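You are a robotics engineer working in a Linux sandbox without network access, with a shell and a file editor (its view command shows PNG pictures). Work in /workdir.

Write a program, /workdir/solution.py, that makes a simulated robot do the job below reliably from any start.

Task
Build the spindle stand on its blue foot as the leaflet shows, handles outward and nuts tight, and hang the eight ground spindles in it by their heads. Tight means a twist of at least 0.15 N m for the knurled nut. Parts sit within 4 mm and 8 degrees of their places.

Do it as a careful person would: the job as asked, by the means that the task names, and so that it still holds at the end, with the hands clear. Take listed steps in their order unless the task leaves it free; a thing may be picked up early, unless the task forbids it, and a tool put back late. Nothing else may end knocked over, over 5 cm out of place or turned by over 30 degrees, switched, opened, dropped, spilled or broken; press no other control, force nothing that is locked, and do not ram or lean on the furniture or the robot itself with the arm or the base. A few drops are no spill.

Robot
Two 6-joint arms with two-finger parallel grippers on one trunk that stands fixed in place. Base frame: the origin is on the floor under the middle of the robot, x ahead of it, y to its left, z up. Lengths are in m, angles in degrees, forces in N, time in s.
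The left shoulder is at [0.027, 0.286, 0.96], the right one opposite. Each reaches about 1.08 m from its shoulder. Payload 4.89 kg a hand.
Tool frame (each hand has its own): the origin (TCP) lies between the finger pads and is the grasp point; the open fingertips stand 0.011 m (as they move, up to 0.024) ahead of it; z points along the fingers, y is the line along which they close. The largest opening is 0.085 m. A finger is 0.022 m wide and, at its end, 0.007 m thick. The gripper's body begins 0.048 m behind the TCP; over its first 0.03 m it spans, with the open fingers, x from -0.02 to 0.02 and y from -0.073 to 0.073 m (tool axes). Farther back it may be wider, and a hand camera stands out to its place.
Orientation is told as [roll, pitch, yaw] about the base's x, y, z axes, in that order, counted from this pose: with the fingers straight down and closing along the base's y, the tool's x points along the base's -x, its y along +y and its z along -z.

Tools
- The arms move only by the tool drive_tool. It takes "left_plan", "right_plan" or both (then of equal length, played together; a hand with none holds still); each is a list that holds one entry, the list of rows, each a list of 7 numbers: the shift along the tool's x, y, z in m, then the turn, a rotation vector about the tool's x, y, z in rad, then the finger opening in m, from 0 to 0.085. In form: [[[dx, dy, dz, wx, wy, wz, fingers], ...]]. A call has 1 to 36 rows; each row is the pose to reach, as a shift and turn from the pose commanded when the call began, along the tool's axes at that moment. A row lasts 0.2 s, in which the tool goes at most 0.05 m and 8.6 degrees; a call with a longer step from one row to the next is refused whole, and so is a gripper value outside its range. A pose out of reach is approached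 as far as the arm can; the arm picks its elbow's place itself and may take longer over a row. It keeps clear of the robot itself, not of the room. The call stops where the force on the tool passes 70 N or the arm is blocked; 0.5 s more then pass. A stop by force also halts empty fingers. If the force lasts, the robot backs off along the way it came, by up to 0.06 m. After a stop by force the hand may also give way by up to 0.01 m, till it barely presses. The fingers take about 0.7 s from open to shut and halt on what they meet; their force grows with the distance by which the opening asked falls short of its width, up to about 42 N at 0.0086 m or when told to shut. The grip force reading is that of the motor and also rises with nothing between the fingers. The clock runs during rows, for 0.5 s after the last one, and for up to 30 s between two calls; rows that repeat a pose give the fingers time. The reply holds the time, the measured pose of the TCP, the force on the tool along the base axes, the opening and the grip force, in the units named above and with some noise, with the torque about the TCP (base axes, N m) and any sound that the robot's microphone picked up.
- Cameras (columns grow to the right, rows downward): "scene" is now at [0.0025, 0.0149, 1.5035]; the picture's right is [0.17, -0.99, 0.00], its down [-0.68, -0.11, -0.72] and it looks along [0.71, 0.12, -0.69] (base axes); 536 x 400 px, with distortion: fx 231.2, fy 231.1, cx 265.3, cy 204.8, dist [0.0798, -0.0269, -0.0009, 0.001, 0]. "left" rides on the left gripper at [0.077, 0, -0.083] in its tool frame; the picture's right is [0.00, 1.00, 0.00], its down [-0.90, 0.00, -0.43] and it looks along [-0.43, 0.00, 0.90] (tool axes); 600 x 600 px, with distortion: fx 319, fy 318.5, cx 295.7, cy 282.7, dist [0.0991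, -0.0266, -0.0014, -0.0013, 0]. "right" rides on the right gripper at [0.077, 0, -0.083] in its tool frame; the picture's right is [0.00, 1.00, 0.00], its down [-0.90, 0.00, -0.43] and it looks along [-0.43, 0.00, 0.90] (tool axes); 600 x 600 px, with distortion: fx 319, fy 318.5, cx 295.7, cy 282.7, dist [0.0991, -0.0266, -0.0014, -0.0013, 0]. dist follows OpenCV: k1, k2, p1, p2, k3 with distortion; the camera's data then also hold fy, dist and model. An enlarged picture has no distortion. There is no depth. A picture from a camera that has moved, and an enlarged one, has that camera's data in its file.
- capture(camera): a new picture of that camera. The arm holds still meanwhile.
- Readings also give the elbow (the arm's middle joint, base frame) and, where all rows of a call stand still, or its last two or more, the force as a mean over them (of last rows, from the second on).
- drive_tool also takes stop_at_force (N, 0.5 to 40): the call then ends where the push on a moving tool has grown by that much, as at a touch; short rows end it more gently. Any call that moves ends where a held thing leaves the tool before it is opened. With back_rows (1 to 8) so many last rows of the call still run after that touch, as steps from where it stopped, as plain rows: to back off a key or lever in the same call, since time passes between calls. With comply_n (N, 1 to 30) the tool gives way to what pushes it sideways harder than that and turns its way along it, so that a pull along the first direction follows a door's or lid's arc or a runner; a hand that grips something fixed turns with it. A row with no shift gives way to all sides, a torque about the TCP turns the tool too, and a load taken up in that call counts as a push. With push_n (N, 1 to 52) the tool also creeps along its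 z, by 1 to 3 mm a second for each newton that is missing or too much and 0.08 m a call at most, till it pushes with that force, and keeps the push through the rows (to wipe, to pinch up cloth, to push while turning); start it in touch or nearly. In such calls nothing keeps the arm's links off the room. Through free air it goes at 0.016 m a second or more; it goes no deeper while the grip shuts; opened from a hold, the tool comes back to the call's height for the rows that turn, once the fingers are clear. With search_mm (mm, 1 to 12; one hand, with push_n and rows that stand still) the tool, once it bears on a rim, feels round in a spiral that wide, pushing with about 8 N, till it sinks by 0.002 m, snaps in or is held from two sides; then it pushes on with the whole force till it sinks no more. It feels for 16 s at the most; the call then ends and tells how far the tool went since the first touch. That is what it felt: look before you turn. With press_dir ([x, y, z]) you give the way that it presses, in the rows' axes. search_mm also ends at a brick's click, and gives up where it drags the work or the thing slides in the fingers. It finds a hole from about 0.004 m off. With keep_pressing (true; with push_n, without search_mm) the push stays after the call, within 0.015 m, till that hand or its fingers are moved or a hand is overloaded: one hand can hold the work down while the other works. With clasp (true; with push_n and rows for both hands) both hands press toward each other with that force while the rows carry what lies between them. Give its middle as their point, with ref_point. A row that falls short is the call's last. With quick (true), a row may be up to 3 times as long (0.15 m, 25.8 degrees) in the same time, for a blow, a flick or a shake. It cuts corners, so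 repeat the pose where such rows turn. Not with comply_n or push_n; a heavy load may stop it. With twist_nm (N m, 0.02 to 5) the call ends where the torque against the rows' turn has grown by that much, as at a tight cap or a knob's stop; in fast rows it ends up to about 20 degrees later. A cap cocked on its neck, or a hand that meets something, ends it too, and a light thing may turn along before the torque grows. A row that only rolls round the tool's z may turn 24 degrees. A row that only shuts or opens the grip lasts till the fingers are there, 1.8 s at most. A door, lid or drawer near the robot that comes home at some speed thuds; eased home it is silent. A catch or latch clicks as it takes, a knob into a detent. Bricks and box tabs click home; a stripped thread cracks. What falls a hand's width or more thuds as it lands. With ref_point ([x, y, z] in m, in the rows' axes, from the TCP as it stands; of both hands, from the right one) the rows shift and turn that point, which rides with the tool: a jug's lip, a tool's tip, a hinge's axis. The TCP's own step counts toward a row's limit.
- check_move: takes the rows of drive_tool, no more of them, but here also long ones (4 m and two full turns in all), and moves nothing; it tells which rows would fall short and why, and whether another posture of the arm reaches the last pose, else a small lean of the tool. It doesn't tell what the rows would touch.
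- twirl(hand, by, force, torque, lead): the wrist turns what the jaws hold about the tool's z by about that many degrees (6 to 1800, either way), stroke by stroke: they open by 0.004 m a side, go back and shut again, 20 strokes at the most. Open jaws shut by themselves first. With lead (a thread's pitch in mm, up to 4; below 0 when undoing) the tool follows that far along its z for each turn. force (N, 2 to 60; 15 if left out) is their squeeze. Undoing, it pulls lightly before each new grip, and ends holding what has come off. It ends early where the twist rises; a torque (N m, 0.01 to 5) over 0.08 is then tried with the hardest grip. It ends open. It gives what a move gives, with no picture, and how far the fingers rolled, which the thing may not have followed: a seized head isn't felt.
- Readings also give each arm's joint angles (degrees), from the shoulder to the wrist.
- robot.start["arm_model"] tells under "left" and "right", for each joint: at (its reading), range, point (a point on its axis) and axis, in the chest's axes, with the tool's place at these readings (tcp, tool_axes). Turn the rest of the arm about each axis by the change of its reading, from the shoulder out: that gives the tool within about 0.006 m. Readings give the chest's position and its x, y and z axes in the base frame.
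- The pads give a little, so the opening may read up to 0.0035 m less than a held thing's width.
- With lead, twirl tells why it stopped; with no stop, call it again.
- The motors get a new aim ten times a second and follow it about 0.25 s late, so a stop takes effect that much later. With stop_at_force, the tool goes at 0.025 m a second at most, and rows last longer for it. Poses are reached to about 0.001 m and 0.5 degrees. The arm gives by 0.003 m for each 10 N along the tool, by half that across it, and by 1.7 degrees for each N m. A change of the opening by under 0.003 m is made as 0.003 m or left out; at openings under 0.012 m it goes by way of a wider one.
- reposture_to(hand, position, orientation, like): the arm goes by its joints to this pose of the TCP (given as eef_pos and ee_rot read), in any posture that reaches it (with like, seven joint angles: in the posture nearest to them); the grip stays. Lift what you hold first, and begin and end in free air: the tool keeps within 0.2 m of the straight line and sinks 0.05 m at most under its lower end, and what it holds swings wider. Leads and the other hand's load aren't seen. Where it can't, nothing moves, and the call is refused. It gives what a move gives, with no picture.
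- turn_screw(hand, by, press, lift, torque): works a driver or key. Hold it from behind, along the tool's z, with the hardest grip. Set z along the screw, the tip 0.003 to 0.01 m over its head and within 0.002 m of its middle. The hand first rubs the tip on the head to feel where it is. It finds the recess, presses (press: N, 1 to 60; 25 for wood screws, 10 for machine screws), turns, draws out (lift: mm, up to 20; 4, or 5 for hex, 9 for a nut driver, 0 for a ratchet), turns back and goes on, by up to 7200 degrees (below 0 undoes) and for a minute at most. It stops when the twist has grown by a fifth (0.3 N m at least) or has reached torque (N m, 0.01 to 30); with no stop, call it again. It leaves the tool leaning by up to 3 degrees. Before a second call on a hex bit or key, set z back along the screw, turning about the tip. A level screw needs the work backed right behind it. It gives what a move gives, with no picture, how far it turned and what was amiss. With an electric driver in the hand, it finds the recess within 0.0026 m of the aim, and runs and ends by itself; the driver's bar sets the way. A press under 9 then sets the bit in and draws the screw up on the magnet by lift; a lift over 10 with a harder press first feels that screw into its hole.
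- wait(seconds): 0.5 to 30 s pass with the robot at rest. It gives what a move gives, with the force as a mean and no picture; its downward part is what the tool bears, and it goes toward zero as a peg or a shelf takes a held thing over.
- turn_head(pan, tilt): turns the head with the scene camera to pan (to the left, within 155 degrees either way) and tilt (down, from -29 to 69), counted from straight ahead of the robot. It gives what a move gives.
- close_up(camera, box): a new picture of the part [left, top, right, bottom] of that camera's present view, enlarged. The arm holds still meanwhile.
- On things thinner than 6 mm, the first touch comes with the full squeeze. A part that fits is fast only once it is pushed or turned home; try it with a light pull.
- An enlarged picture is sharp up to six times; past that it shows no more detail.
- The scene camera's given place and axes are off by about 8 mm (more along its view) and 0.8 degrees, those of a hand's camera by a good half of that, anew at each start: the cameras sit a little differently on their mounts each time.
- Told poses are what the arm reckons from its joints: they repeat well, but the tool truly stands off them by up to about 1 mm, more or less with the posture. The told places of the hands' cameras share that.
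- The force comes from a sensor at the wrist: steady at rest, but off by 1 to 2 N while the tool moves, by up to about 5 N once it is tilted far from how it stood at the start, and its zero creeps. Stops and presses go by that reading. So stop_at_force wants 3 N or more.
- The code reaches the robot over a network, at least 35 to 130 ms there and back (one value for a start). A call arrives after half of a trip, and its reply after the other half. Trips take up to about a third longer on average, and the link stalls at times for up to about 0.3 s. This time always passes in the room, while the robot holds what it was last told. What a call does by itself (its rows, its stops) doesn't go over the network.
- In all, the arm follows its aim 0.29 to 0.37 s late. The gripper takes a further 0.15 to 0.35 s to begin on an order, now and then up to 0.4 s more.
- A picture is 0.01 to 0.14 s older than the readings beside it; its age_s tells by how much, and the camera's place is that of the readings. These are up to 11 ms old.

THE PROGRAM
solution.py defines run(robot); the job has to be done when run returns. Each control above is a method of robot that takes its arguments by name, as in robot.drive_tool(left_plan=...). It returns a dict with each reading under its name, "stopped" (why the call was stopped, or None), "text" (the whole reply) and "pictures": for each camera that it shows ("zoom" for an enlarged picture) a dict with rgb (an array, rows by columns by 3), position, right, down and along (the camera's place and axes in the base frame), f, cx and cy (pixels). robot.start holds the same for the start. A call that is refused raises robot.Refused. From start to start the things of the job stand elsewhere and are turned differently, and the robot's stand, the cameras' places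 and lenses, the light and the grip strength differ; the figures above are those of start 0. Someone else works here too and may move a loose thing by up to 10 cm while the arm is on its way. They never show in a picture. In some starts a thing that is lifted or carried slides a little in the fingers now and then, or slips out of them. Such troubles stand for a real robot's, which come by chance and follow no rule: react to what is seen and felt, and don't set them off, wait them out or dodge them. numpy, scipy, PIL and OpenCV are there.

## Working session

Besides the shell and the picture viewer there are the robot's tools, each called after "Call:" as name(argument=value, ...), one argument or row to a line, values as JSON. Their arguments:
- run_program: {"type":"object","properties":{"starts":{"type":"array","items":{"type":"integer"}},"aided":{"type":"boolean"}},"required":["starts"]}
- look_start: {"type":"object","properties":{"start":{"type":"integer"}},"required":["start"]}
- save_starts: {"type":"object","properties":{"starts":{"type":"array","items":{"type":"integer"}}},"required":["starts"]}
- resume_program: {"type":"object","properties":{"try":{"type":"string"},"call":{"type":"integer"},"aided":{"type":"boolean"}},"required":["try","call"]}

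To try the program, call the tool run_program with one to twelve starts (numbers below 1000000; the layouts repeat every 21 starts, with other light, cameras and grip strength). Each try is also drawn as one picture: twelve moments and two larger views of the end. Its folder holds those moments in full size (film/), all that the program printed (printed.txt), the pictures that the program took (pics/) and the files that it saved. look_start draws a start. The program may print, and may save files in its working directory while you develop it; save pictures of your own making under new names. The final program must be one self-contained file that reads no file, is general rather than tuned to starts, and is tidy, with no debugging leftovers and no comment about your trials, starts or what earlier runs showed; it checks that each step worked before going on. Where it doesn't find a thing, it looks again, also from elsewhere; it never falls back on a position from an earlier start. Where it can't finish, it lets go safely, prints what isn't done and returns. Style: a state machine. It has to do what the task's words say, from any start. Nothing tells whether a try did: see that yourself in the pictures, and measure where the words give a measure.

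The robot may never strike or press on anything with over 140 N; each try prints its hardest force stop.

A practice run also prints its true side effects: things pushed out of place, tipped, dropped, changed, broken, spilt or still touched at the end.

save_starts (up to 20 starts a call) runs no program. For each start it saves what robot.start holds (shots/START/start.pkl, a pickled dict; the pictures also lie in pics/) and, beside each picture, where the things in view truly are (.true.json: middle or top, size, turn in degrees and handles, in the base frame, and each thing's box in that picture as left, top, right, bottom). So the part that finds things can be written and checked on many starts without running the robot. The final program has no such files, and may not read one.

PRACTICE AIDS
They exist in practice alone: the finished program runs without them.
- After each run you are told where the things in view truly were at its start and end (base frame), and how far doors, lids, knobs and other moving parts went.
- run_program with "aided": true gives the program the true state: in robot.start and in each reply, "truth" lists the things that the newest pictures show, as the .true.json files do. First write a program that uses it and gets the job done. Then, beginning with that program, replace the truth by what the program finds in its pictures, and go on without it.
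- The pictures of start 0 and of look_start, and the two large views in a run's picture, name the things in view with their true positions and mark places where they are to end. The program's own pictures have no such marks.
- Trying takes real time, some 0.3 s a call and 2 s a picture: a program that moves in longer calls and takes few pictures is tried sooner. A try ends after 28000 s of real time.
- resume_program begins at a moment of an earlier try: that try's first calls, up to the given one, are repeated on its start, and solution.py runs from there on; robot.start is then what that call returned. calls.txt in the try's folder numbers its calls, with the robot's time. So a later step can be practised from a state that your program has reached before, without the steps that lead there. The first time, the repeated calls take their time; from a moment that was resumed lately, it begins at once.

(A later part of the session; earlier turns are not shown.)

View /workdir/pics/all_scene.png

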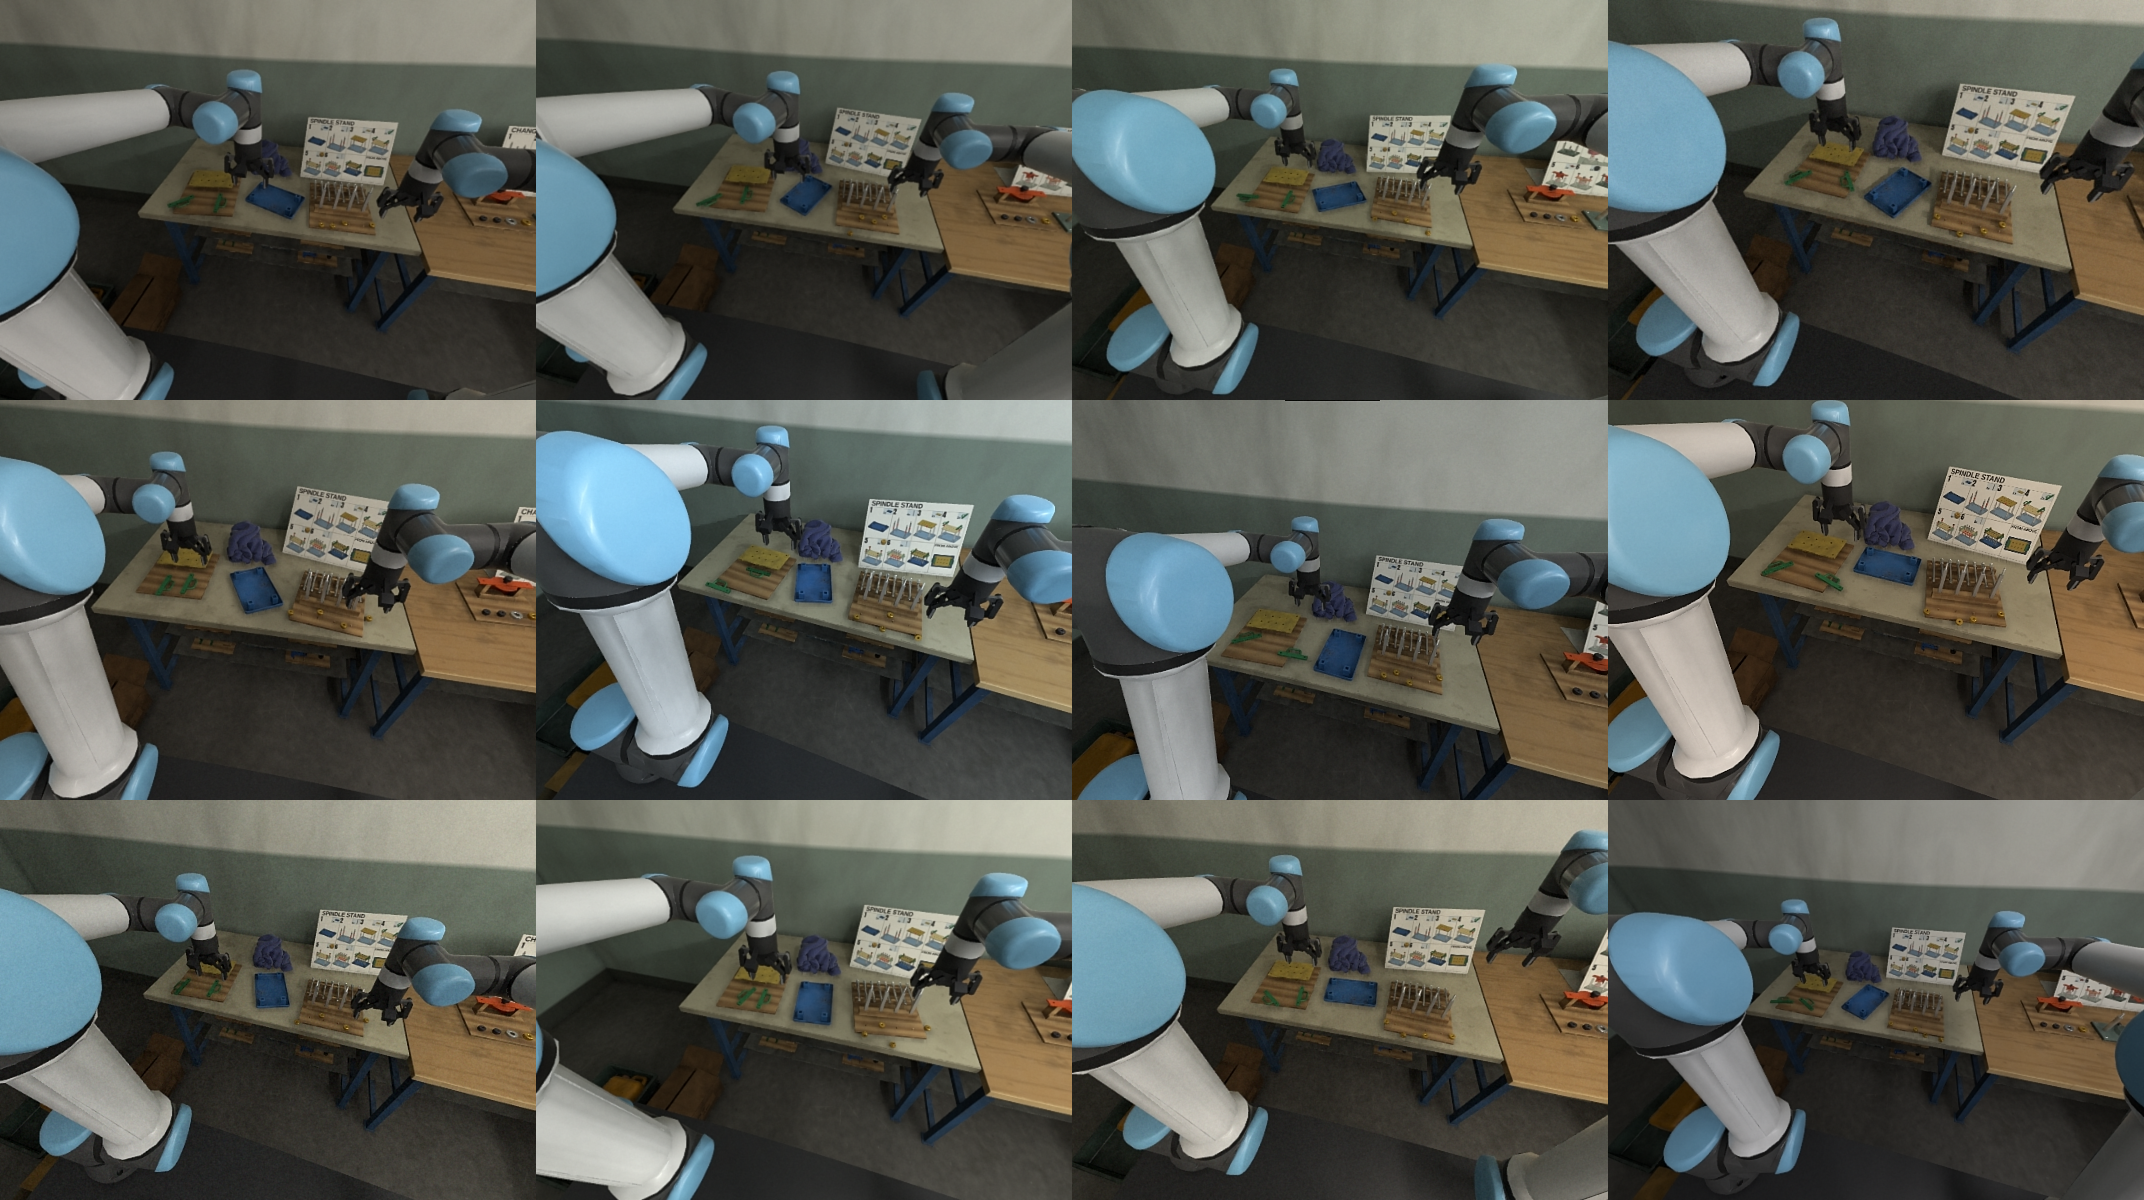

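```bash
cd /workdir; mkdir -p dev; cat > dev/lib0.py <<'E'
import numpy as np, cv2, pickle, time
from scipy.spatial.transform import Rotation as Rot
R0=np.diag([-1.0,1.0,-1.0])
def rot(roll=0,pitch=0,yaw=0):
    return Rot.from_euler('xyz',[roll,pitch,yaw],degrees=True).as_matrix()@R0
class Arm:
    def __init__(s,io,side): s.io=io; s.side=side; s.w=0.085
    @property
    def p(s): return np.array(s.io.last[s.side+'_eef_pos'],float)
    @property
    def R(s): return rot(*s.io.last[s.side+'_ee_rot'])
    def go(s,p=None,R=None,w=None,step=0.04,astep=8.0,hold=0,**kw):
        p0,Rs=s.p,s.R
        p=p0 if p is None else np.array(p,float); R=Rs if R is None else R
        if w is not None: s.w=w
        d=Rs.T@(p-p0); rv=Rot.from_matrix(Rs.T@R).as_rotvec()
        n=int(max(1,np.ceil(np.linalg.norm(d)/step),np.ceil(np.degrees(np.linalg.norm(rv))/astep)))
        if n>34:
            s.go(p0+(p-p0)/2,Rs@Rot.from_rotvec(rv/2).as_matrix(),None,step,astep,**kw)
            return s.go(p,R,None,step,astep,hold,**kw)
        rows=[[*map(float,d*k/n),*map(float,rv*k/n),float(s.w)] for k in range(1,n+1)]
        rows+=[rows[-1]]*hold
        r=s.io.call('drive_tool',**{s.side+'_plan':[rows]},**kw)
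        return r
class IO:
    def __init__(s,robot): s.robot=robot; s.last=dict(robot.start); s.n=0
    def call(s,name,**kw):
        r=getattr(s.robot,name)(**kw)
        for k,v in r.items():
            if k!='pictures': s.last[k]=v
        return r
    def snap(s,cam,tag,box=None):
        if box is None:
            r=s.call('capture',camera=cam); p=r['pictures'][cam]
        else:
            r=s.call('close_up',camera=cam,box=box); p=r['pictures']['zoom']
        pickle.dump((p,{k:v for k,v in s.last.items() if k!='pictures'},r.get('truth')),open(f'{tag}.pkl','wb'))
        cv2.imwrite(f'{tag}.png',p['rgb'][:,:,::-1])
        return p
E
cat dev/lib0.py > solution.py; cat >> solution.py <<'E'
def run(robot):
    io=IO(robot); L=Arm(io,'left'); R=Arm(io,'right')
    print(robot.start.get('truth'))
    io.snap('scene','leaf',[295,110,405,190])
    r=R.go([0.78,-0.18,1.08],rot(0,-30,0)); print(r['text'], r.keys(), r['pictures'].keys())
    io.snap('right','r1')
    r=R.go([0.85,-0.18,1.03],rot(0,-50,0)); print(r['text'])
    io.snap('right','r2')
    io.snap('right','r2z',[100,50,500,450])
    r=R.go([0.78,-0.18,1.0],rot(0,0,0)); print(r['text'])
    io.snap('right','r3')
    r=R.go([0.88,-0.18,0.98],rot(0,0,0)); print(r['text'])
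    io.snap('right','r4')
    r=R.go([0.65,-0.18,0.87],rot(0,0,0)) if 0 else None
    R.go([0.6,-0.3,1.05],rot(0,0,0))
    r=L.go([0.78,0.12,0.92],rot(0,0,0)); print(r['text'])
    io.snap('left','l1')
    r=L.go([0.85,0.45,0.92],rot(0,0,0)); print(r['text'])
    io.snap('left','l2')
    r=L.go([0.70,0.45,0.9],rot(0,0,0)); print(r['text'])
    io.snap('left','l3')
E
```

```text
(no output)
```

Call:
run_program(
  starts=[0],
  aided=true,
)

```text
start 0: the program ran to its end; ended at 16 s after 17 calls; force stops 0; side effects: none; picture: runs/003_start0/film.png
truly, at the start (base frame, m): stand foot middle [0.812, 0.118, 0.757], turned -110.0 degrees; hole plate middle [0.883, 0.45, 0.775], turned -84.0 degrees; lifting handle middle [0.703, 0.542, 0.754], turned -136.0 degrees; lifting handle middle [0.737, 0.363, 0.754], turned -84.0 degrees; stand leg middle [0.77, -0.094, 0.83], turned -89.0 degrees; stand leg middle [0.772, -0.154, 0.83], turned -89.0 degrees; stand leg middle [0.773, -0.214, 0.83], turned -89.0 degrees; stand leg middle [0.775, -0.274, 0.83], turned -89.0 degrees; ground spindle middle [0.89, -0.069, 0.772], turned -89.0 degrees; ground spindle middle [0.89, -0.101, 0.772], turned -89.0 degrees; ground spindle middle [0.891, -0.133, 0.772], turned -89.0 degrees; ground spindle middle [0.892, -0.165, 0.772], turned -89.0 degrees; ground spindle middle [0.893, -0.197, 0.772], turned -89.0 degrees; ground spindle middle [0.893, -0.229, 0.772], turned -89.0 degrees; ground spindle middle [0.894, -0.261, 0.772], turned -89.0 degrees; ground spindle middle [0.895, -0.293, 0.772], turned -89.0 degrees
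truly, at the end (base frame, m): stand foot middle [0.812, 0.118, 0.757], turned -110.0 degrees; hole plate middle [0.883, 0.45, 0.775], turned -84.0 degrees; lifting handle middle [0.703, 0.542, 0.754], turned -136.0 degrees; lifting handle middle [0.737, 0.363, 0.754], turned -84.0 degrees; stand leg middle [0.77, -0.094, 0.83], turned -89.0 degrees; stand leg middle [0.772, -0.154, 0.83], turned -89.0 degrees; stand leg middle [0.773, -0.214, 0.83], turned -89.0 degrees; stand leg middle [0.775, -0.274, 0.83], turned -89.0 degrees; ground spindle middle [0.89, -0.069, 0.772], turned -89.0 degrees; ground spindle middle [0.89, -0.101, 0.772], turned -89.0 degrees; ground spindle middle [0.891, -0.133, 0.772], turned -89.0 degrees; ground spindle middle [0.892, -0.165, 0.772], turned -89.0 degrees; ground spindle middle [0.893, -0.197, 0.772], turned -89.0 degrees; ground spindle middle [0.893, -0.229, 0.772], turned -89.0 degrees; ground spindle middle [0.894, -0.261, 0.772], turned -89.0 degrees; ground spindle middle [0.895, -0.293, 0.772], turned -89.0 degrees
n about the tool's z of: [160.0, -180.0]
chest position: [0.0001, -0.0001, 0.96]
chest axes: [[1.0, 0.0, 0.0], [0.0, 1.0, 0.0], [0.0, 0.0, 1.0]]
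head pan, tilt: [9.5, 43.8]
clock: 12.2
left_eef_pos: [0.78, 0.1197, 0.9195]
left_ee_rot: [0.0, 0.1, 0.0]
left_force: [0.3, -0.3, -0.1]
left_wrist_torque: [0.02, 0.04, 0.01]
left_width: 0.0851
left_gripper_force: 0.0
left_joint angles: [12.7, 43.4, 0.0, 62.5, 105.7, 89.9, 12.7]
left_elbow: [0.3431, 0.349, 1.2691]
right_eef_pos: [0.6005, -0.2998, 1.0494]
right_ee_rot: [0.2, 0.1, 0.1]
right_force: [-0.4, 0.4, -0.2]
right_wrist_torque: [-0.05, -0.06, 0.02]
right_width: 0.0851
right_gripper_force: 0.1
right_joint angles: [-1.5, 7.6, 0.0, 95.6, 103.1, 89.8, -1.6]
right_elbow: [0.116, -0.415, 1.381]
left joints allow a turn about the tool's z of: [180.0, -160.0]
chest position: [0.0, -0.0001, 0.96]
chest axes: [[1.0, -0.0001, 0.0], [0.0001, 1.0, 0.0], [0.0, 0.0, 1.0]]
head pan, tilt: [9.5, 43.8]
clock: 14.8
left_eef_pos: [0.8502, 0.4503, 0.921]
left_ee_rot: [-0.2, 0.0, 0.0]
left_force: [0.4, -0.3, 0.6]
left_wrist_torque: [0.03, 0.04, 0.01]
left_width: 0.0851
left_gripper_force: 0.1
left_joint angles: [-12.0, 44.9, 0.0, 59.6, 104.4, 89.8, -12.0]
left_elbow: [0.3549, 0.476, 1.261]
right_eef_pos: [0.6007, -0.2995, 1.0495]
right_ee_rot: [0.3, 0.1, 0.1]
right_force: [-0.2, -0.3, -0.5]
right_wrist_torque: [0.07, -0.03, 0.03]
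right_width: 0.0851
right_gripper_force: 0.0
right_joint angles: [-1.5, 7.6, 0.0, 95.6, 103.1, 89.7, -1.6]
right_elbow: [0.116, -0.4139, 1.3809]
left joints allow a turn about the tool's z of: [160.0, -180.0]
chest position: [0.0, 0.0, 0.96]
chest axes: [[1.0, 0.0001, 0.0], [-0.0001, 1.0, 0.0], [0.0, 0.0, 1.0]]
head pan, tilt: [9.5, 43.8]
clock: 16.4
left_eef_pos: [0.6998, 0.4504, 0.8996]
left_ee_rot: [-0.1, -0.2, 0.0]
left_force: [0.1, 0.3, 0.3]
left_wrist_torque: [-0.03, 0.03, 0.01]
left_width: 0.0851
left_gripper_force: 0.0
left_joint angles: [-14.8, 26.3, 0.0, 94.3, 120.8, 89.9, -14.9]
left_elbow: [0.244, 0.461, 1.3409]
right_eef_pos: [0.6005, -0.2995, 1.0494]
right_ee_rot: [0.3, 0.1, 0.1]
right_force: [-0.1, 0.2, 0.0]
right_wrist_torque: [0.0, 0.0, 0.02]
right_width: 0.0851
right_gripper_force: 0.1
right_joint angles: [-1.5, 7.6, 0.0, 95.6, 103.1, 89.7, -1.6]
right_elbow: [0.116, -0.4139, 1.3809]
left joints allow a turn about the tool's z of: [160.0, -190.0]
chest position: [-0.0001, 0.0, 0.96]
chest axes: [[1.0, 0.0001, 0.0], [-0.0001, 1.0, -0.0001], [0.0, 0.0001, 1.0]]
head pan, tilt: [9.5, 43.8]
```

```bash
cd /workdir; ls -R runs/003_start0; cat runs/003_start0/calls.txt | cut -c1-300; head -c 9000 runs/003_start0/printed.txt | tail -c 5500
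```

```text
runs/003_start0:
calls.txt
film
film.png
l1.pkl
l1.png
l2.pkl
l2.png
l3.pkl
l3.png
leaf.pkl
leaf.png
pics
printed.txt
r1.pkl
r1.png
r2.pkl
r2.png
r2z.pkl
r2z.png
r3.pkl
r3.png
r4.pkl
r4.png
solution.py

runs/003_start0/film:
00_0s.png
01_0s.png
02_6s.png
03_6s.png
04_6s.png
05_6s.png
06_12s.png
07_12s.png
08_12s.png
09_12s.png
10_16s.png
11_16s.png

runs/003_start0/pics:
000_left.json
000_left.png
000_right.json
000_right.png
000_scene.json
000_scene.png
001_zoom.json
001_zoom.png
003_right.json
003_right.png
005_right.json
005_right.png
006_zoom.json
006_zoom.png
009_right.json
009_right.png
011_right.json
011_right.png
015_left.json
015_left.png
017_left.json
017_left.png
019_left.json
019_left.png
1 0.1 s close_up
2 2.4 s drive_tool
3 2.5 s capture
4 3.8 s drive_tool
5 3.9 s capture
6 3.9 s close_up
7 6.1 s drive_tool
8 6.1 s capture
9 7.5 s drive_tool
10 7.5 s capture
11 9.9 s drive_tool
12 12.2 s drive_tool
13 12.2 s capture
14 14.8 s drive_tool
15 14.8 s capture
16 16.4 s drive_tool
17 16.4 s capture
0.2, 0.1, 1.1]
right_wrist_torque: [0.01, 0.12, 0.02]
right_width: 0.0851
right_gripper_force: 0.0
right_joint angles: [10.0, 23.4, 0.0, 82.7, 135.4, 95.1, 8.8]
right_elbow: [0.225, -0.3841, 1.35]
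right joints allow a turn about the tool's z of: [160.0, -180.0]
chest position: [0.0, -0.0001, 0.96]
chest axes: [[1.0, 0.0001, 0.0], [-0.0001, 1.0, 0.0], [0.0, 0.0, 1.0]]
head pan, tilt: [9.5, 43.8] dict_keys(['stopped', 'text', 'clock', 'left_eef_pos', 'left_ee_rot', 'left_force', 'left_wrist_torque', 'left_width', 'left_gripper_force', 'left_joint angles', 'left_elbow', 'right_eef_pos', 'right_ee_rot', 'right_force', 'right_wrist_torque', 'right_width', 'right_gripper_force', 'right_joint angles', 'right_elbow', "right joints allow a turn about the tool's z of", 'chest position', 'chest axes', 'head pan, tilt', 'truth', 'pictures']) dict_keys([])
clock: 3.8
left_eef_pos: [0.5356, 0.1653, 1.0592]
left_ee_rot: [-0.1, 0.0, 0.0]
left_force: [0.4, -0.1, 0.2]
left_wrist_torque: [0.04, 0.05, -0.02]
left_width: 0.0851
left_gripper_force: 0.1
left_joint angles: [13.8, 5.3, 0.0, 96.8, 102.1, 89.9, 13.7]
left_elbow: [0.0961, 0.4041, 1.383]
right_eef_pos: [0.8501, -0.1802, 1.0301]
right_ee_rot: [0.1, -50.1, 0.1]
right_force: [-0.5, -0.4, 1.9]
right_wrist_torque: [0.06, 0.2, 0.08]
right_width: 0.0851
right_gripper_force: 0.0
right_joint angles: [9.7, 33.8, 0.0, 87.6, 171.2, 97.2, 6.2]
right_elbow: [0.292, -0.373, 1.313]
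right joints allow a turn about the tool's z of: [160.0, -180.0]
chest position: [0.0001, -0.0001, 0.96]
chest axes: [[1.0, 0.0, -0.0001], [0.0, 1.0, 0.0], [0.0001, 0.0, 1.0]]
head pan, tilt: [9.5, 43.8]
clock: 6.1
left_eef_pos: [0.5356, 0.1652, 1.0591]
left_ee_rot: [-0.1, 0.0, 0.0]
left_force: [0.3, -0.1, 0.4]
left_wrist_torque: [0.03, 0.05, 0.0]
left_width: 0.0851
left_gripper_force: 0.1
left_joint angles: [13.8, 5.3, 0.0, 96.8, 102.1, 89.9, 13.8]
left_elbow: [0.0961, 0.4041, 1.383]
right_eef_pos: [0.7807, -0.1803, 1.0002]
right_ee_rot: [-0.2, -0.4, 0.1]
right_force: [-0.3, 0.1, 0.0]
right_wrist_torque: [0.01, -0.04, 0.01]
right_width: 0.0851
right_gripper_force: 0.1
right_joint angles: [8.3, 37.4, 0.0, 60.9, 98.7, 90.2, 8.3]
right_elbow: [0.314, -0.376, 1.2978]
right joints allow a turn about the tool's z of: [160.0, -180.0]
chest position: [0.0001, -0.0001, 0.96]
chest axes: [[1.0, 0.0, -0.0001], [0.0, 1.0, 0.0], [0.0001, 0.0, 1.0]]
head pan, tilt: [9.5, 43.8]
clock: 7.5
left_eef_pos: [0.5356, 0.1653, 1.0591]
left_ee_rot: [-0.1, 0.0, 0.0]
left_force: [0.2, -0.2, 0.3]
left_wrist_torque: [0.03, 0.04, 0.0]
left_width: 0.0851
left_gripper_force: 0.1
left_joint angles: [13.8, 5.3, 0.0, 96.8, 102.1, 89.9, 13.8]
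left_elbow: [0.0961, 0.4041, 1.383]
right_eef_pos: [0.8792, -0.1795, 0.9796]
right_ee_rot: [0.2, 0.2, 0.1]
right_force: [0.4, -0.1, 0.2]
right_wrist_torque: [0.02, 0.06, 0.01]
right_width: 0.0851
right_gripper_force: 0.1
right_joint angles: [7.2, 56.1, 0.0, 30.3, 86.1, 89.7, 7.2]
right_elbow: [0.4089, -0.369, 1.1972]
right joints allow a turn about the tool's z of: [160.0, -180.0]
chest position: [0.0001, -0.0001, 0.96]
chest axes: [[1.0, 0.0, 0.0], [0.0, 1.0, 0.0], [0.0, 0.0, 1.0]]
head pan, tilt: [9.5, 43.8]
clock: 12.2
left_eef_pos: [0.78, 0.1197, 0.9195]
left_ee_rot: [0.0, 0.1, 0.0]
left_force: [0.3, -0.3, -0.1]
left_wrist_torque: [0.02, 0.04, 0.01]
left_width: 0.0851
left_gripper_force: 0.0
left_joint angles: [12.7, 43.4, 0.0, 62.5, 105.7, 89.9, 12.7]
left_elbow: [0.3431, 0.349, 1.2691]
right_eef_pos: [0.6005, -0.2998, 1.0494]
right_ee_rot: [0.2, 0.1, 0.1]
right_force: [-0.4, 0.4, -0.2]
right_wrist_torque: [-0.05, -0.06, 0.02]
right_width: 0.0851
right_gripper_force: 0.1
right_joint angles: [-1.5, 7.6, 0.0, 95.6, 103.1, 89.8, -1.6]
right_elbow: [0.116, -0.415, 1.381]
left joints allow a turn about the tool's z of: [180.0, -160.0]
chest position: [0.0, -0.0001, 0.96]
chest axes: [[1.0, -0.0001, 0.0], [0.0001, 1.0, 0.0], [0.0, 0.0, 1.0]]
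head pan, tilt: [9.5, 43.8]
clock: 14.8
left_eef_pos: [0.8502, 0.4503, 0.921]
left_ee_rot: [-0.2, 0.0, 0.0]
left_force: [0.4, -0.3, 0.6]
left_wrist_torque: [0.03, 0.04, 0.01]
left_width: 0.0851
left_gripper_force: 0.1
left_joint angles: [-12.0, 44.9, 0.0, 59.6, 104.4, 89.8, -12.0]
left_elbow: [0.3549, 0.476, 1.261]
right_eef_pos: [0.6007, -0.2995, 1.0495]
right_ee_rot: [0.3, 0.1, 0.1]
right_force: [-0.2, -0.3, -0.5]
right_wrist_torque: [0.07, -0.03, 0.03]
right_width: 0.0851
right_gripper_force: 0.0
right_joint angles: [-1.5, 7.6, 0.0, 95.6, 103.1, 89.7, -1.6]
right_elbow: [0.116, -0.4139, 1.3809]
left joints allow a turn about the tool's z of: [160.0, -180.0]
chest position: [0.0, 0.0, 0.96]
chest axes: [[1.0, 0.0001, 0.0], [-0.0001, 1.0, 0.0], [0.0, 0.0, 1.0]]
head pan, tilt: [9.5, 43.8]
clock: 16.4
left_eef_pos: [0.6998, 0.4504, 0.8996]
left_ee_rot: [-0.1, -0.2, 0.0]
left_force: [0.1, 0.3, 0.3]
left_wrist_torque: [-0.03, 0.03, 0.01]
left_width: 0.0851
left_gripper_force: 0.0
left_joint angles: [-14.8, 26.3, 0.0, 94.3, 120.8, 89.9, -14.9]
left_elbow: [0.244, 0.461, 1.3409]
right_eef_pos: [0.6005, -0.2995, 1.0494]
right_ee_rot: [0.3, 0.1, 0.1]
right_force: [-0.1, 0.2, 0.0]
right_wrist_torque: [0.0, 0.0, 0.02]
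right_width: 0.0851
right_gripper_force: 0.1
right_joint angles: [-1.5, 7.6, 0.0, 95.6, 103.1, 89.7, -1.6]
right_elbow: [0.116, -0.4139, 1.3809]
left joints allow a turn about the tool's z of: [160.0, -190.0]
chest position: [-0.0001, 0.0, 0.96]
chest axes: [[1.0, 0.0001, 0.0], [-0.0001, 1.0, -0.0001], [0.0, 0.0001, 1.0]]
head pan, tilt: [9.5, 43.8]
```

View /workdir/runs/003_start0/film.png

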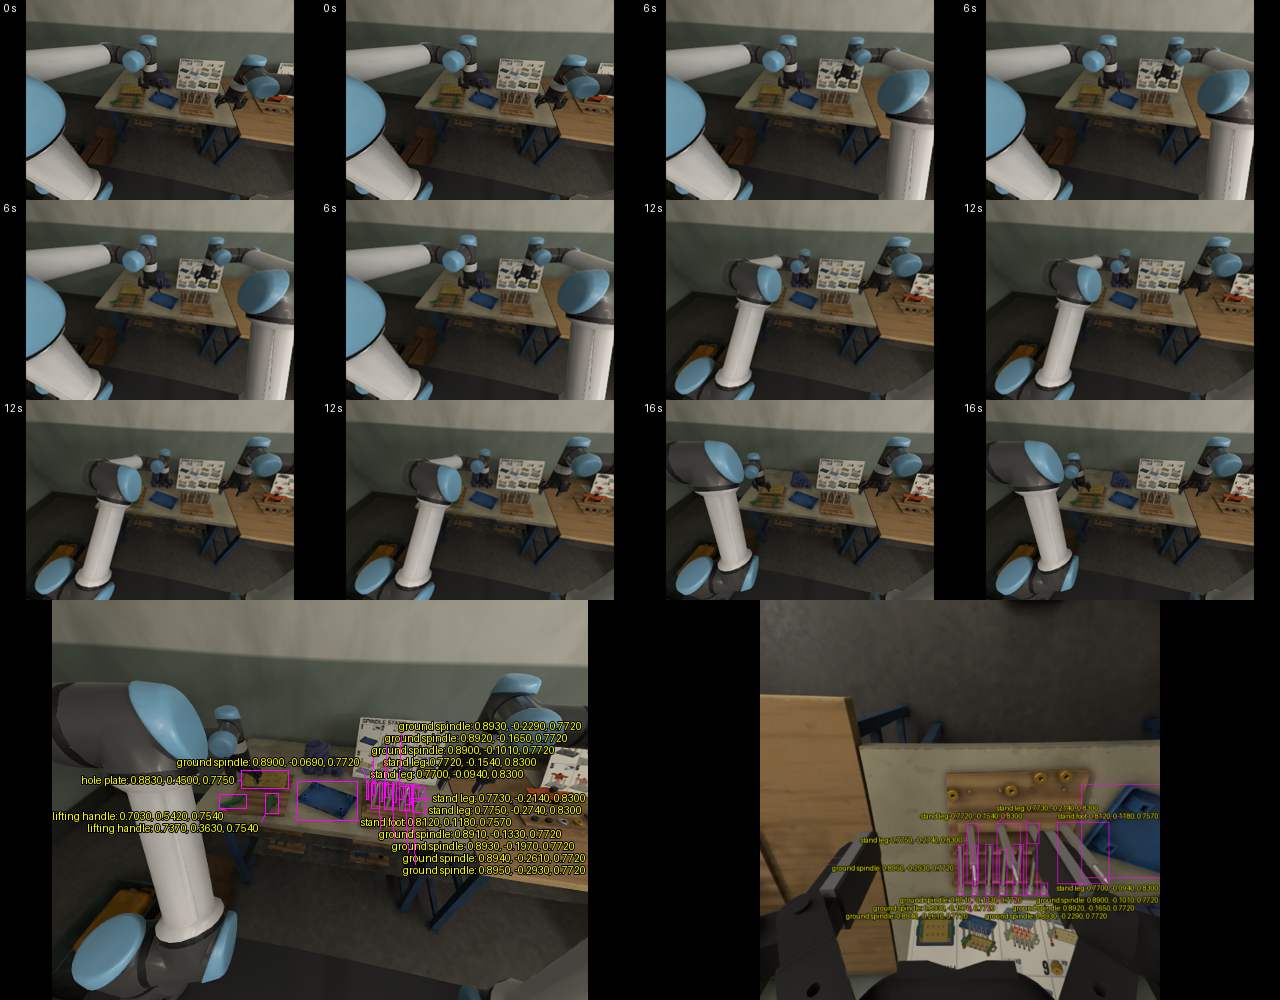

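View /workdir/runs/003_start0/leaf.png

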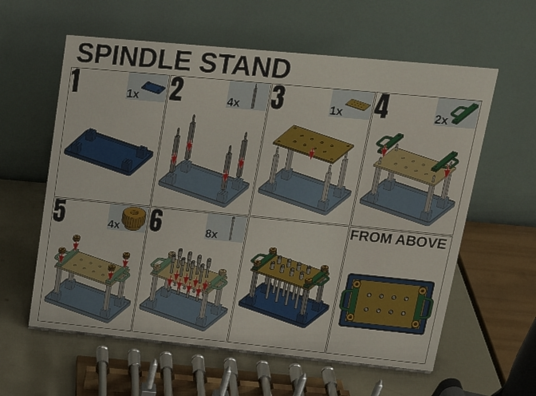

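```bash
cd /workdir/runs/003_start0; python3 -c "
import cv2,numpy as np
a=[cv2.imread(n+'.png')[::-1,::-1] for n in ['r1','r2','r3','r4','l1','l2']]
cv2.imwrite('/workdir/pics/m.png',np.vstack([np.hstack(a[:3]),np.hstack(a[3:])]))
print(cv2.imread('r2z.png').shape,cv2.imread('leaf.png').shape)
"; cat pics/006_zoom.json pics/001_zoom.json
```

```text
(600, 600, 3) (396, 536, 3)
{"position": [0.7384, -0.1801, 1.0233], "right": [-0.0038, 1.0, 0.0], "down": [0.245, 0.0009, 0.9695], "along": [0.9695, 0.0037, -0.245], "f": 494.6, "cx": 293.1, "cy": 345.8, "age_s": 0.028}{"position": [0.0025, 0.0149, 1.5035], "right": [0.1657, -0.9862, 0.0], "down": [-0.6824, -0.1146, -0.7219], "along": [0.712, 0.1196, -0.692], "f": 1156.3, "cx": -145.7, "cy": 467.5, "age_s": 0.026}
```

View /workdir/pics/m.png

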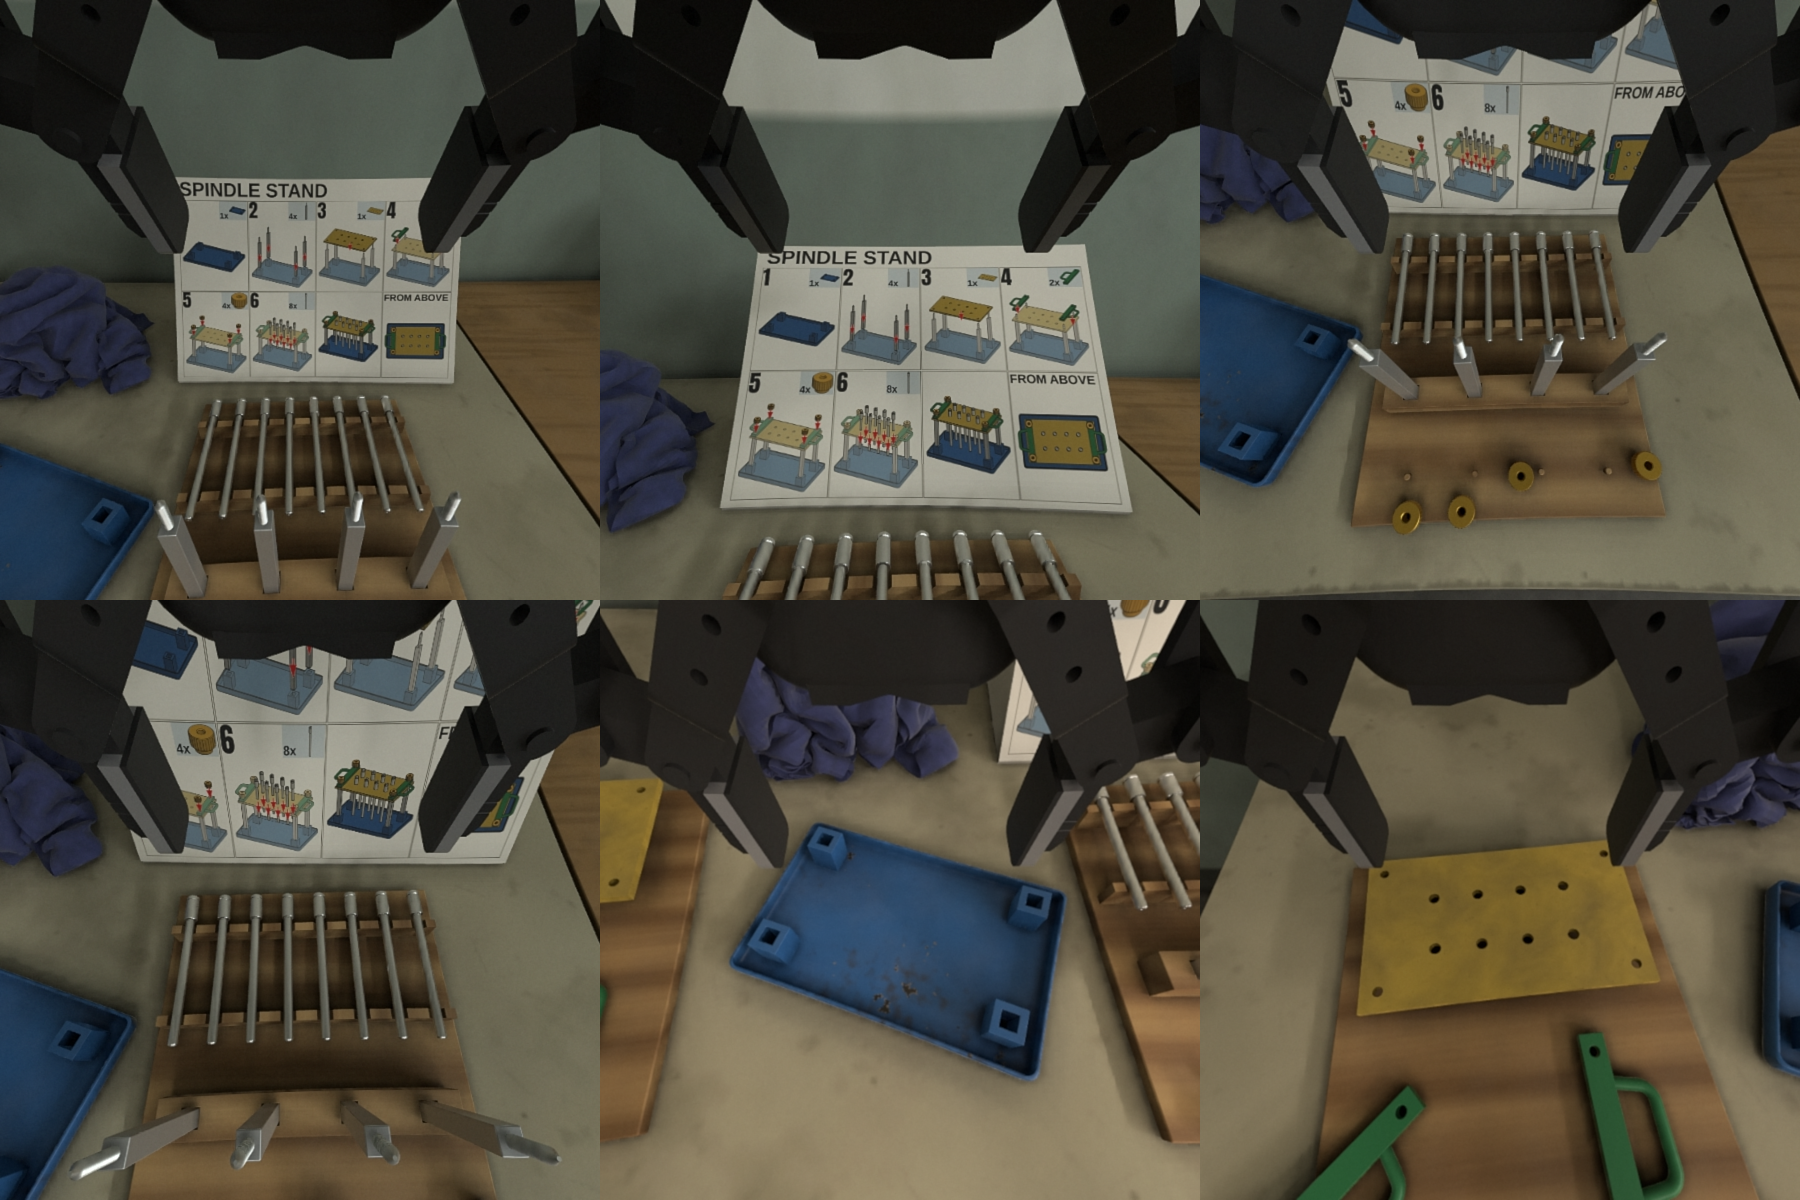

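```bash
cd /workdir; cat dev/lib0.py > solution.py; cat >> solution.py <<'E'
def proj(pic,P):
    d=np.array(P)-pic['position']
    z=d@pic['along']
    return np.array([pic['cx']+pic['f']*(d@pic['right'])/z,pic['cy']+pic['f']*(d@pic['down'])/z])
def zoom(io,cam,pic,P,half,tag):
    u=proj(pic,P)
    u=np.clip(u,half,599-half)
    io.snap(cam,tag,[int(u[0]-half),int(u[1]-half),int(u[0]+half),int(u[1]+half)])
def run(robot):
    io=IO(robot); L=Arm(io,'left'); R=Arm(io,'right')
    R.go([0.85,-0.18,1.03],rot(0,-50,0))
    io.snap('right','lf1',[80,120,300,340])
    io.snap('right','lf2',[260,120,480,340])
    R.go([0.68,-0.18,1.03],rot(0,-50,0))
    R.go([0.68,-0.18,0.90],rot(0,-60,0))
    p=io.snap('right','side')
    zoom(io,'right',p,[0.772,-0.154,0.89],70,'stud')
    zoom(io,'right',p,[0.772,-0.154,0.78],70,'legbase')
    R.go([0.62,-0.18,0.82],rot(0,-60,0))
    p=io.snap('right','side2')
    zoom(io,'right',p,[0.68,-0.2,0.76],80,'nutside')
    R.go([0.68,-0.18,0.85],rot(0,0,0))
    p=io.snap('right','nuts')
    zoom(io,'right',p,[0.68,-0.2,0.76],60,'nuttop')
    R.go([0.68,-0.18,1.0],rot(0,0,0))
    R.go([0.9,-0.18,1.0],rot(0,0,0))
    R.go([0.9,-0.18,0.98],rot(0,0,90))
    R.go([0.9,-0.18,0.85],rot(0,0,90))
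    p=io.snap('right','sp1')
    zoom(io,'right',p,[0.95,-0.197,0.772],70,'sphead')
    zoom(io,'right',p,[0.83,-0.197,0.772],70,'sptip')
    R.go([0.9,-0.18,1.0],rot(0,0,90))
    R.go([0.6,-0.3,1.05],rot(0,0,0))
    L.go([0.78,0.12,0.86],rot(0,0,0))
    p=io.snap('left','foot')
    zoom(io,'left',p,[0.812-0.047-0.033,0.118+0.017-0.09,0.77],50,'socket')
    L.go([0.78,0.12,0.95],rot(0,0,0))
    L.go([0.78,0.45,0.95],rot(0,0,0))
    L.go([0.76,0.45,0.79],rot(0,-70,0))
    p=io.snap('left','plside')
    zoom(io,'left',p,[0.83,0.45,0.76],110,'plside2')
    L.go([0.66,0.40,0.80],rot(0,-70,0))
    p=io.snap('left','hside')
    zoom(io,'left',p,[0.737,0.363,0.755],90,'hside2')
    L.go([0.75,0.37,0.85],rot(0,0,0))
    p=io.snap('left','htop')
    zoom(io,'left',p,[0.737,0.363,0.755],150,'htop2')
    L.go([0.88,0.45,0.88],rot(0,0,0))
    p=io.snap('left','pltop')
    zoom(io,'left',p,[0.883,0.45,0.778],90,'pltop2')
    
E
```

```text
(no output)
```

Call:
run_program(
  starts=[0],
  aided=true,
)

```text
start 0: the program ran to its end; ended at 38 s after 40 calls; force stops 0; side effects: none; picture: runs/004_start0/film.png
truly, at the start (base frame, m): stand foot middle [0.812, 0.118, 0.757], turned -110.0 degrees; hole plate middle [0.883, 0.45, 0.775], turned -84.0 degrees; lifting handle middle [0.703, 0.542, 0.754], turned -136.0 degrees; lifting handle middle [0.737, 0.363, 0.754], turned -84.0 degrees; stand leg middle [0.77, -0.094, 0.83], turned -89.0 degrees; stand leg middle [0.772, -0.154, 0.83], turned -89.0 degrees; stand leg middle [0.773, -0.214, 0.83], turned -89.0 degrees; stand leg middle [0.775, -0.274, 0.83], turned -89.0 degrees; ground spindle middle [0.89, -0.069, 0.772], turned -89.0 degrees; ground spindle middle [0.89, -0.101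, 0.772], turned -89.0 degrees; ground spindle middle [0.891, -0.133, 0.772], turned -89.0 degrees; ground spindle middle [0.892, -0.165, 0.772], turned -89.0 degrees; ground spindle middle [0.893, -0.197, 0.772], turned -89.0 degrees; ground spindle middle [0.893, -0.229, 0.772], turned -89.0 degrees; ground spindle middle [0.894, -0.261, 0.772], turned -89.0 degrees; ground spindle middle [0.895, -0.293, 0.772], turned -89.0 degrees
truly, at the end (base frame, m): stand foot middle [0.812, 0.118, 0.757], turned -110.0 degrees; hole plate middle [0.885, 0.45, 0.775], turned -84.0 degrees; lifting handle middle [0.704, 0.542, 0.754], turned -135.0 degrees; lifting handle middle [0.738, 0.364, 0.754], turned -84.0 degrees; stand leg middle [0.77, -0.094, 0.83], turned -89.0 degrees; stand leg middle [0.772, -0.154, 0.83], turned -89.0 degrees; stand leg middle [0.773, -0.214, 0.83], turned -89.0 degrees; stand leg middle [0.775, -0.274, 0.83], turned -89.0 degrees; ground spindle middle [0.89, -0.069, 0.772], turned -89.0 degrees; ground spindle middle [0.89, -0.101, 0.772], turned -89.0 degrees; ground spindle middle [0.891, -0.133, 0.772], turned -89.0 degrees; ground spindle middle [0.892, -0.165, 0.772], turned -89.0 degrees; ground spindle middle [0.893, -0.197, 0.772], turned -89.0 degrees; ground spindle middle [0.893, -0.229, 0.772], turned -89.0 degrees; ground spindle middle [0.894, -0.261, 0.772], turned -89.0 degrees; ground spindle middle [0.895, -0.293, 0.772], turned -89.0 degrees
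```

```bash
cd /workdir; cat > dev/mont.py <<'E'
import sys,cv2,numpy as np
d=sys.argv[1]; names=sys.argv[2].split(','); nc=int(sys.argv[3]) if len(sys.argv)>3 else 3
S=int(sys.argv[4]) if len(sys.argv)>4 else 600
a=[]
for n in names:
    im=cv2.imread(f'{d}/{n}.png')[::-1,::-1]
    k=S/max(im.shape[:2]); im=cv2.resize(im,None,fx=k,fy=k,interpolation=cv2.INTER_AREA if k<1 else cv2.INTER_CUBIC)
    c=np.zeros((S,S,3),np.uint8); c[:im.shape[0],:im.shape[1]]=im[:S,:S]
    cv2.putText(c,n,(5,15),0,0.5,(255,255,255),1); a.append(c)
while len(a)%nc: a.append(np.zeros((S,S,3),np.uint8))
cv2.imwrite('/workdir/pics/m.png',np.vstack([np.hstack(a[i:i+nc]) for i in range(0,len(a),nc)]))
E
python3 dev/mont.py runs/004_start0 lf1,lf2,side,stud,legbase,side2; cp pics/m.png pics/m1.png
python3 dev/mont.py runs/004_start0 nutside,nuts,nuttop,sp1,sphead,sptip; cp pics/m.png pics/m2.png
python3 dev/mont.py runs/004_start0 foot,socket,plside,plside2,hside,hside2,htop2,pltop,pltop2; cp pics/m.png pics/m3.png
```

```text
(no output)
```

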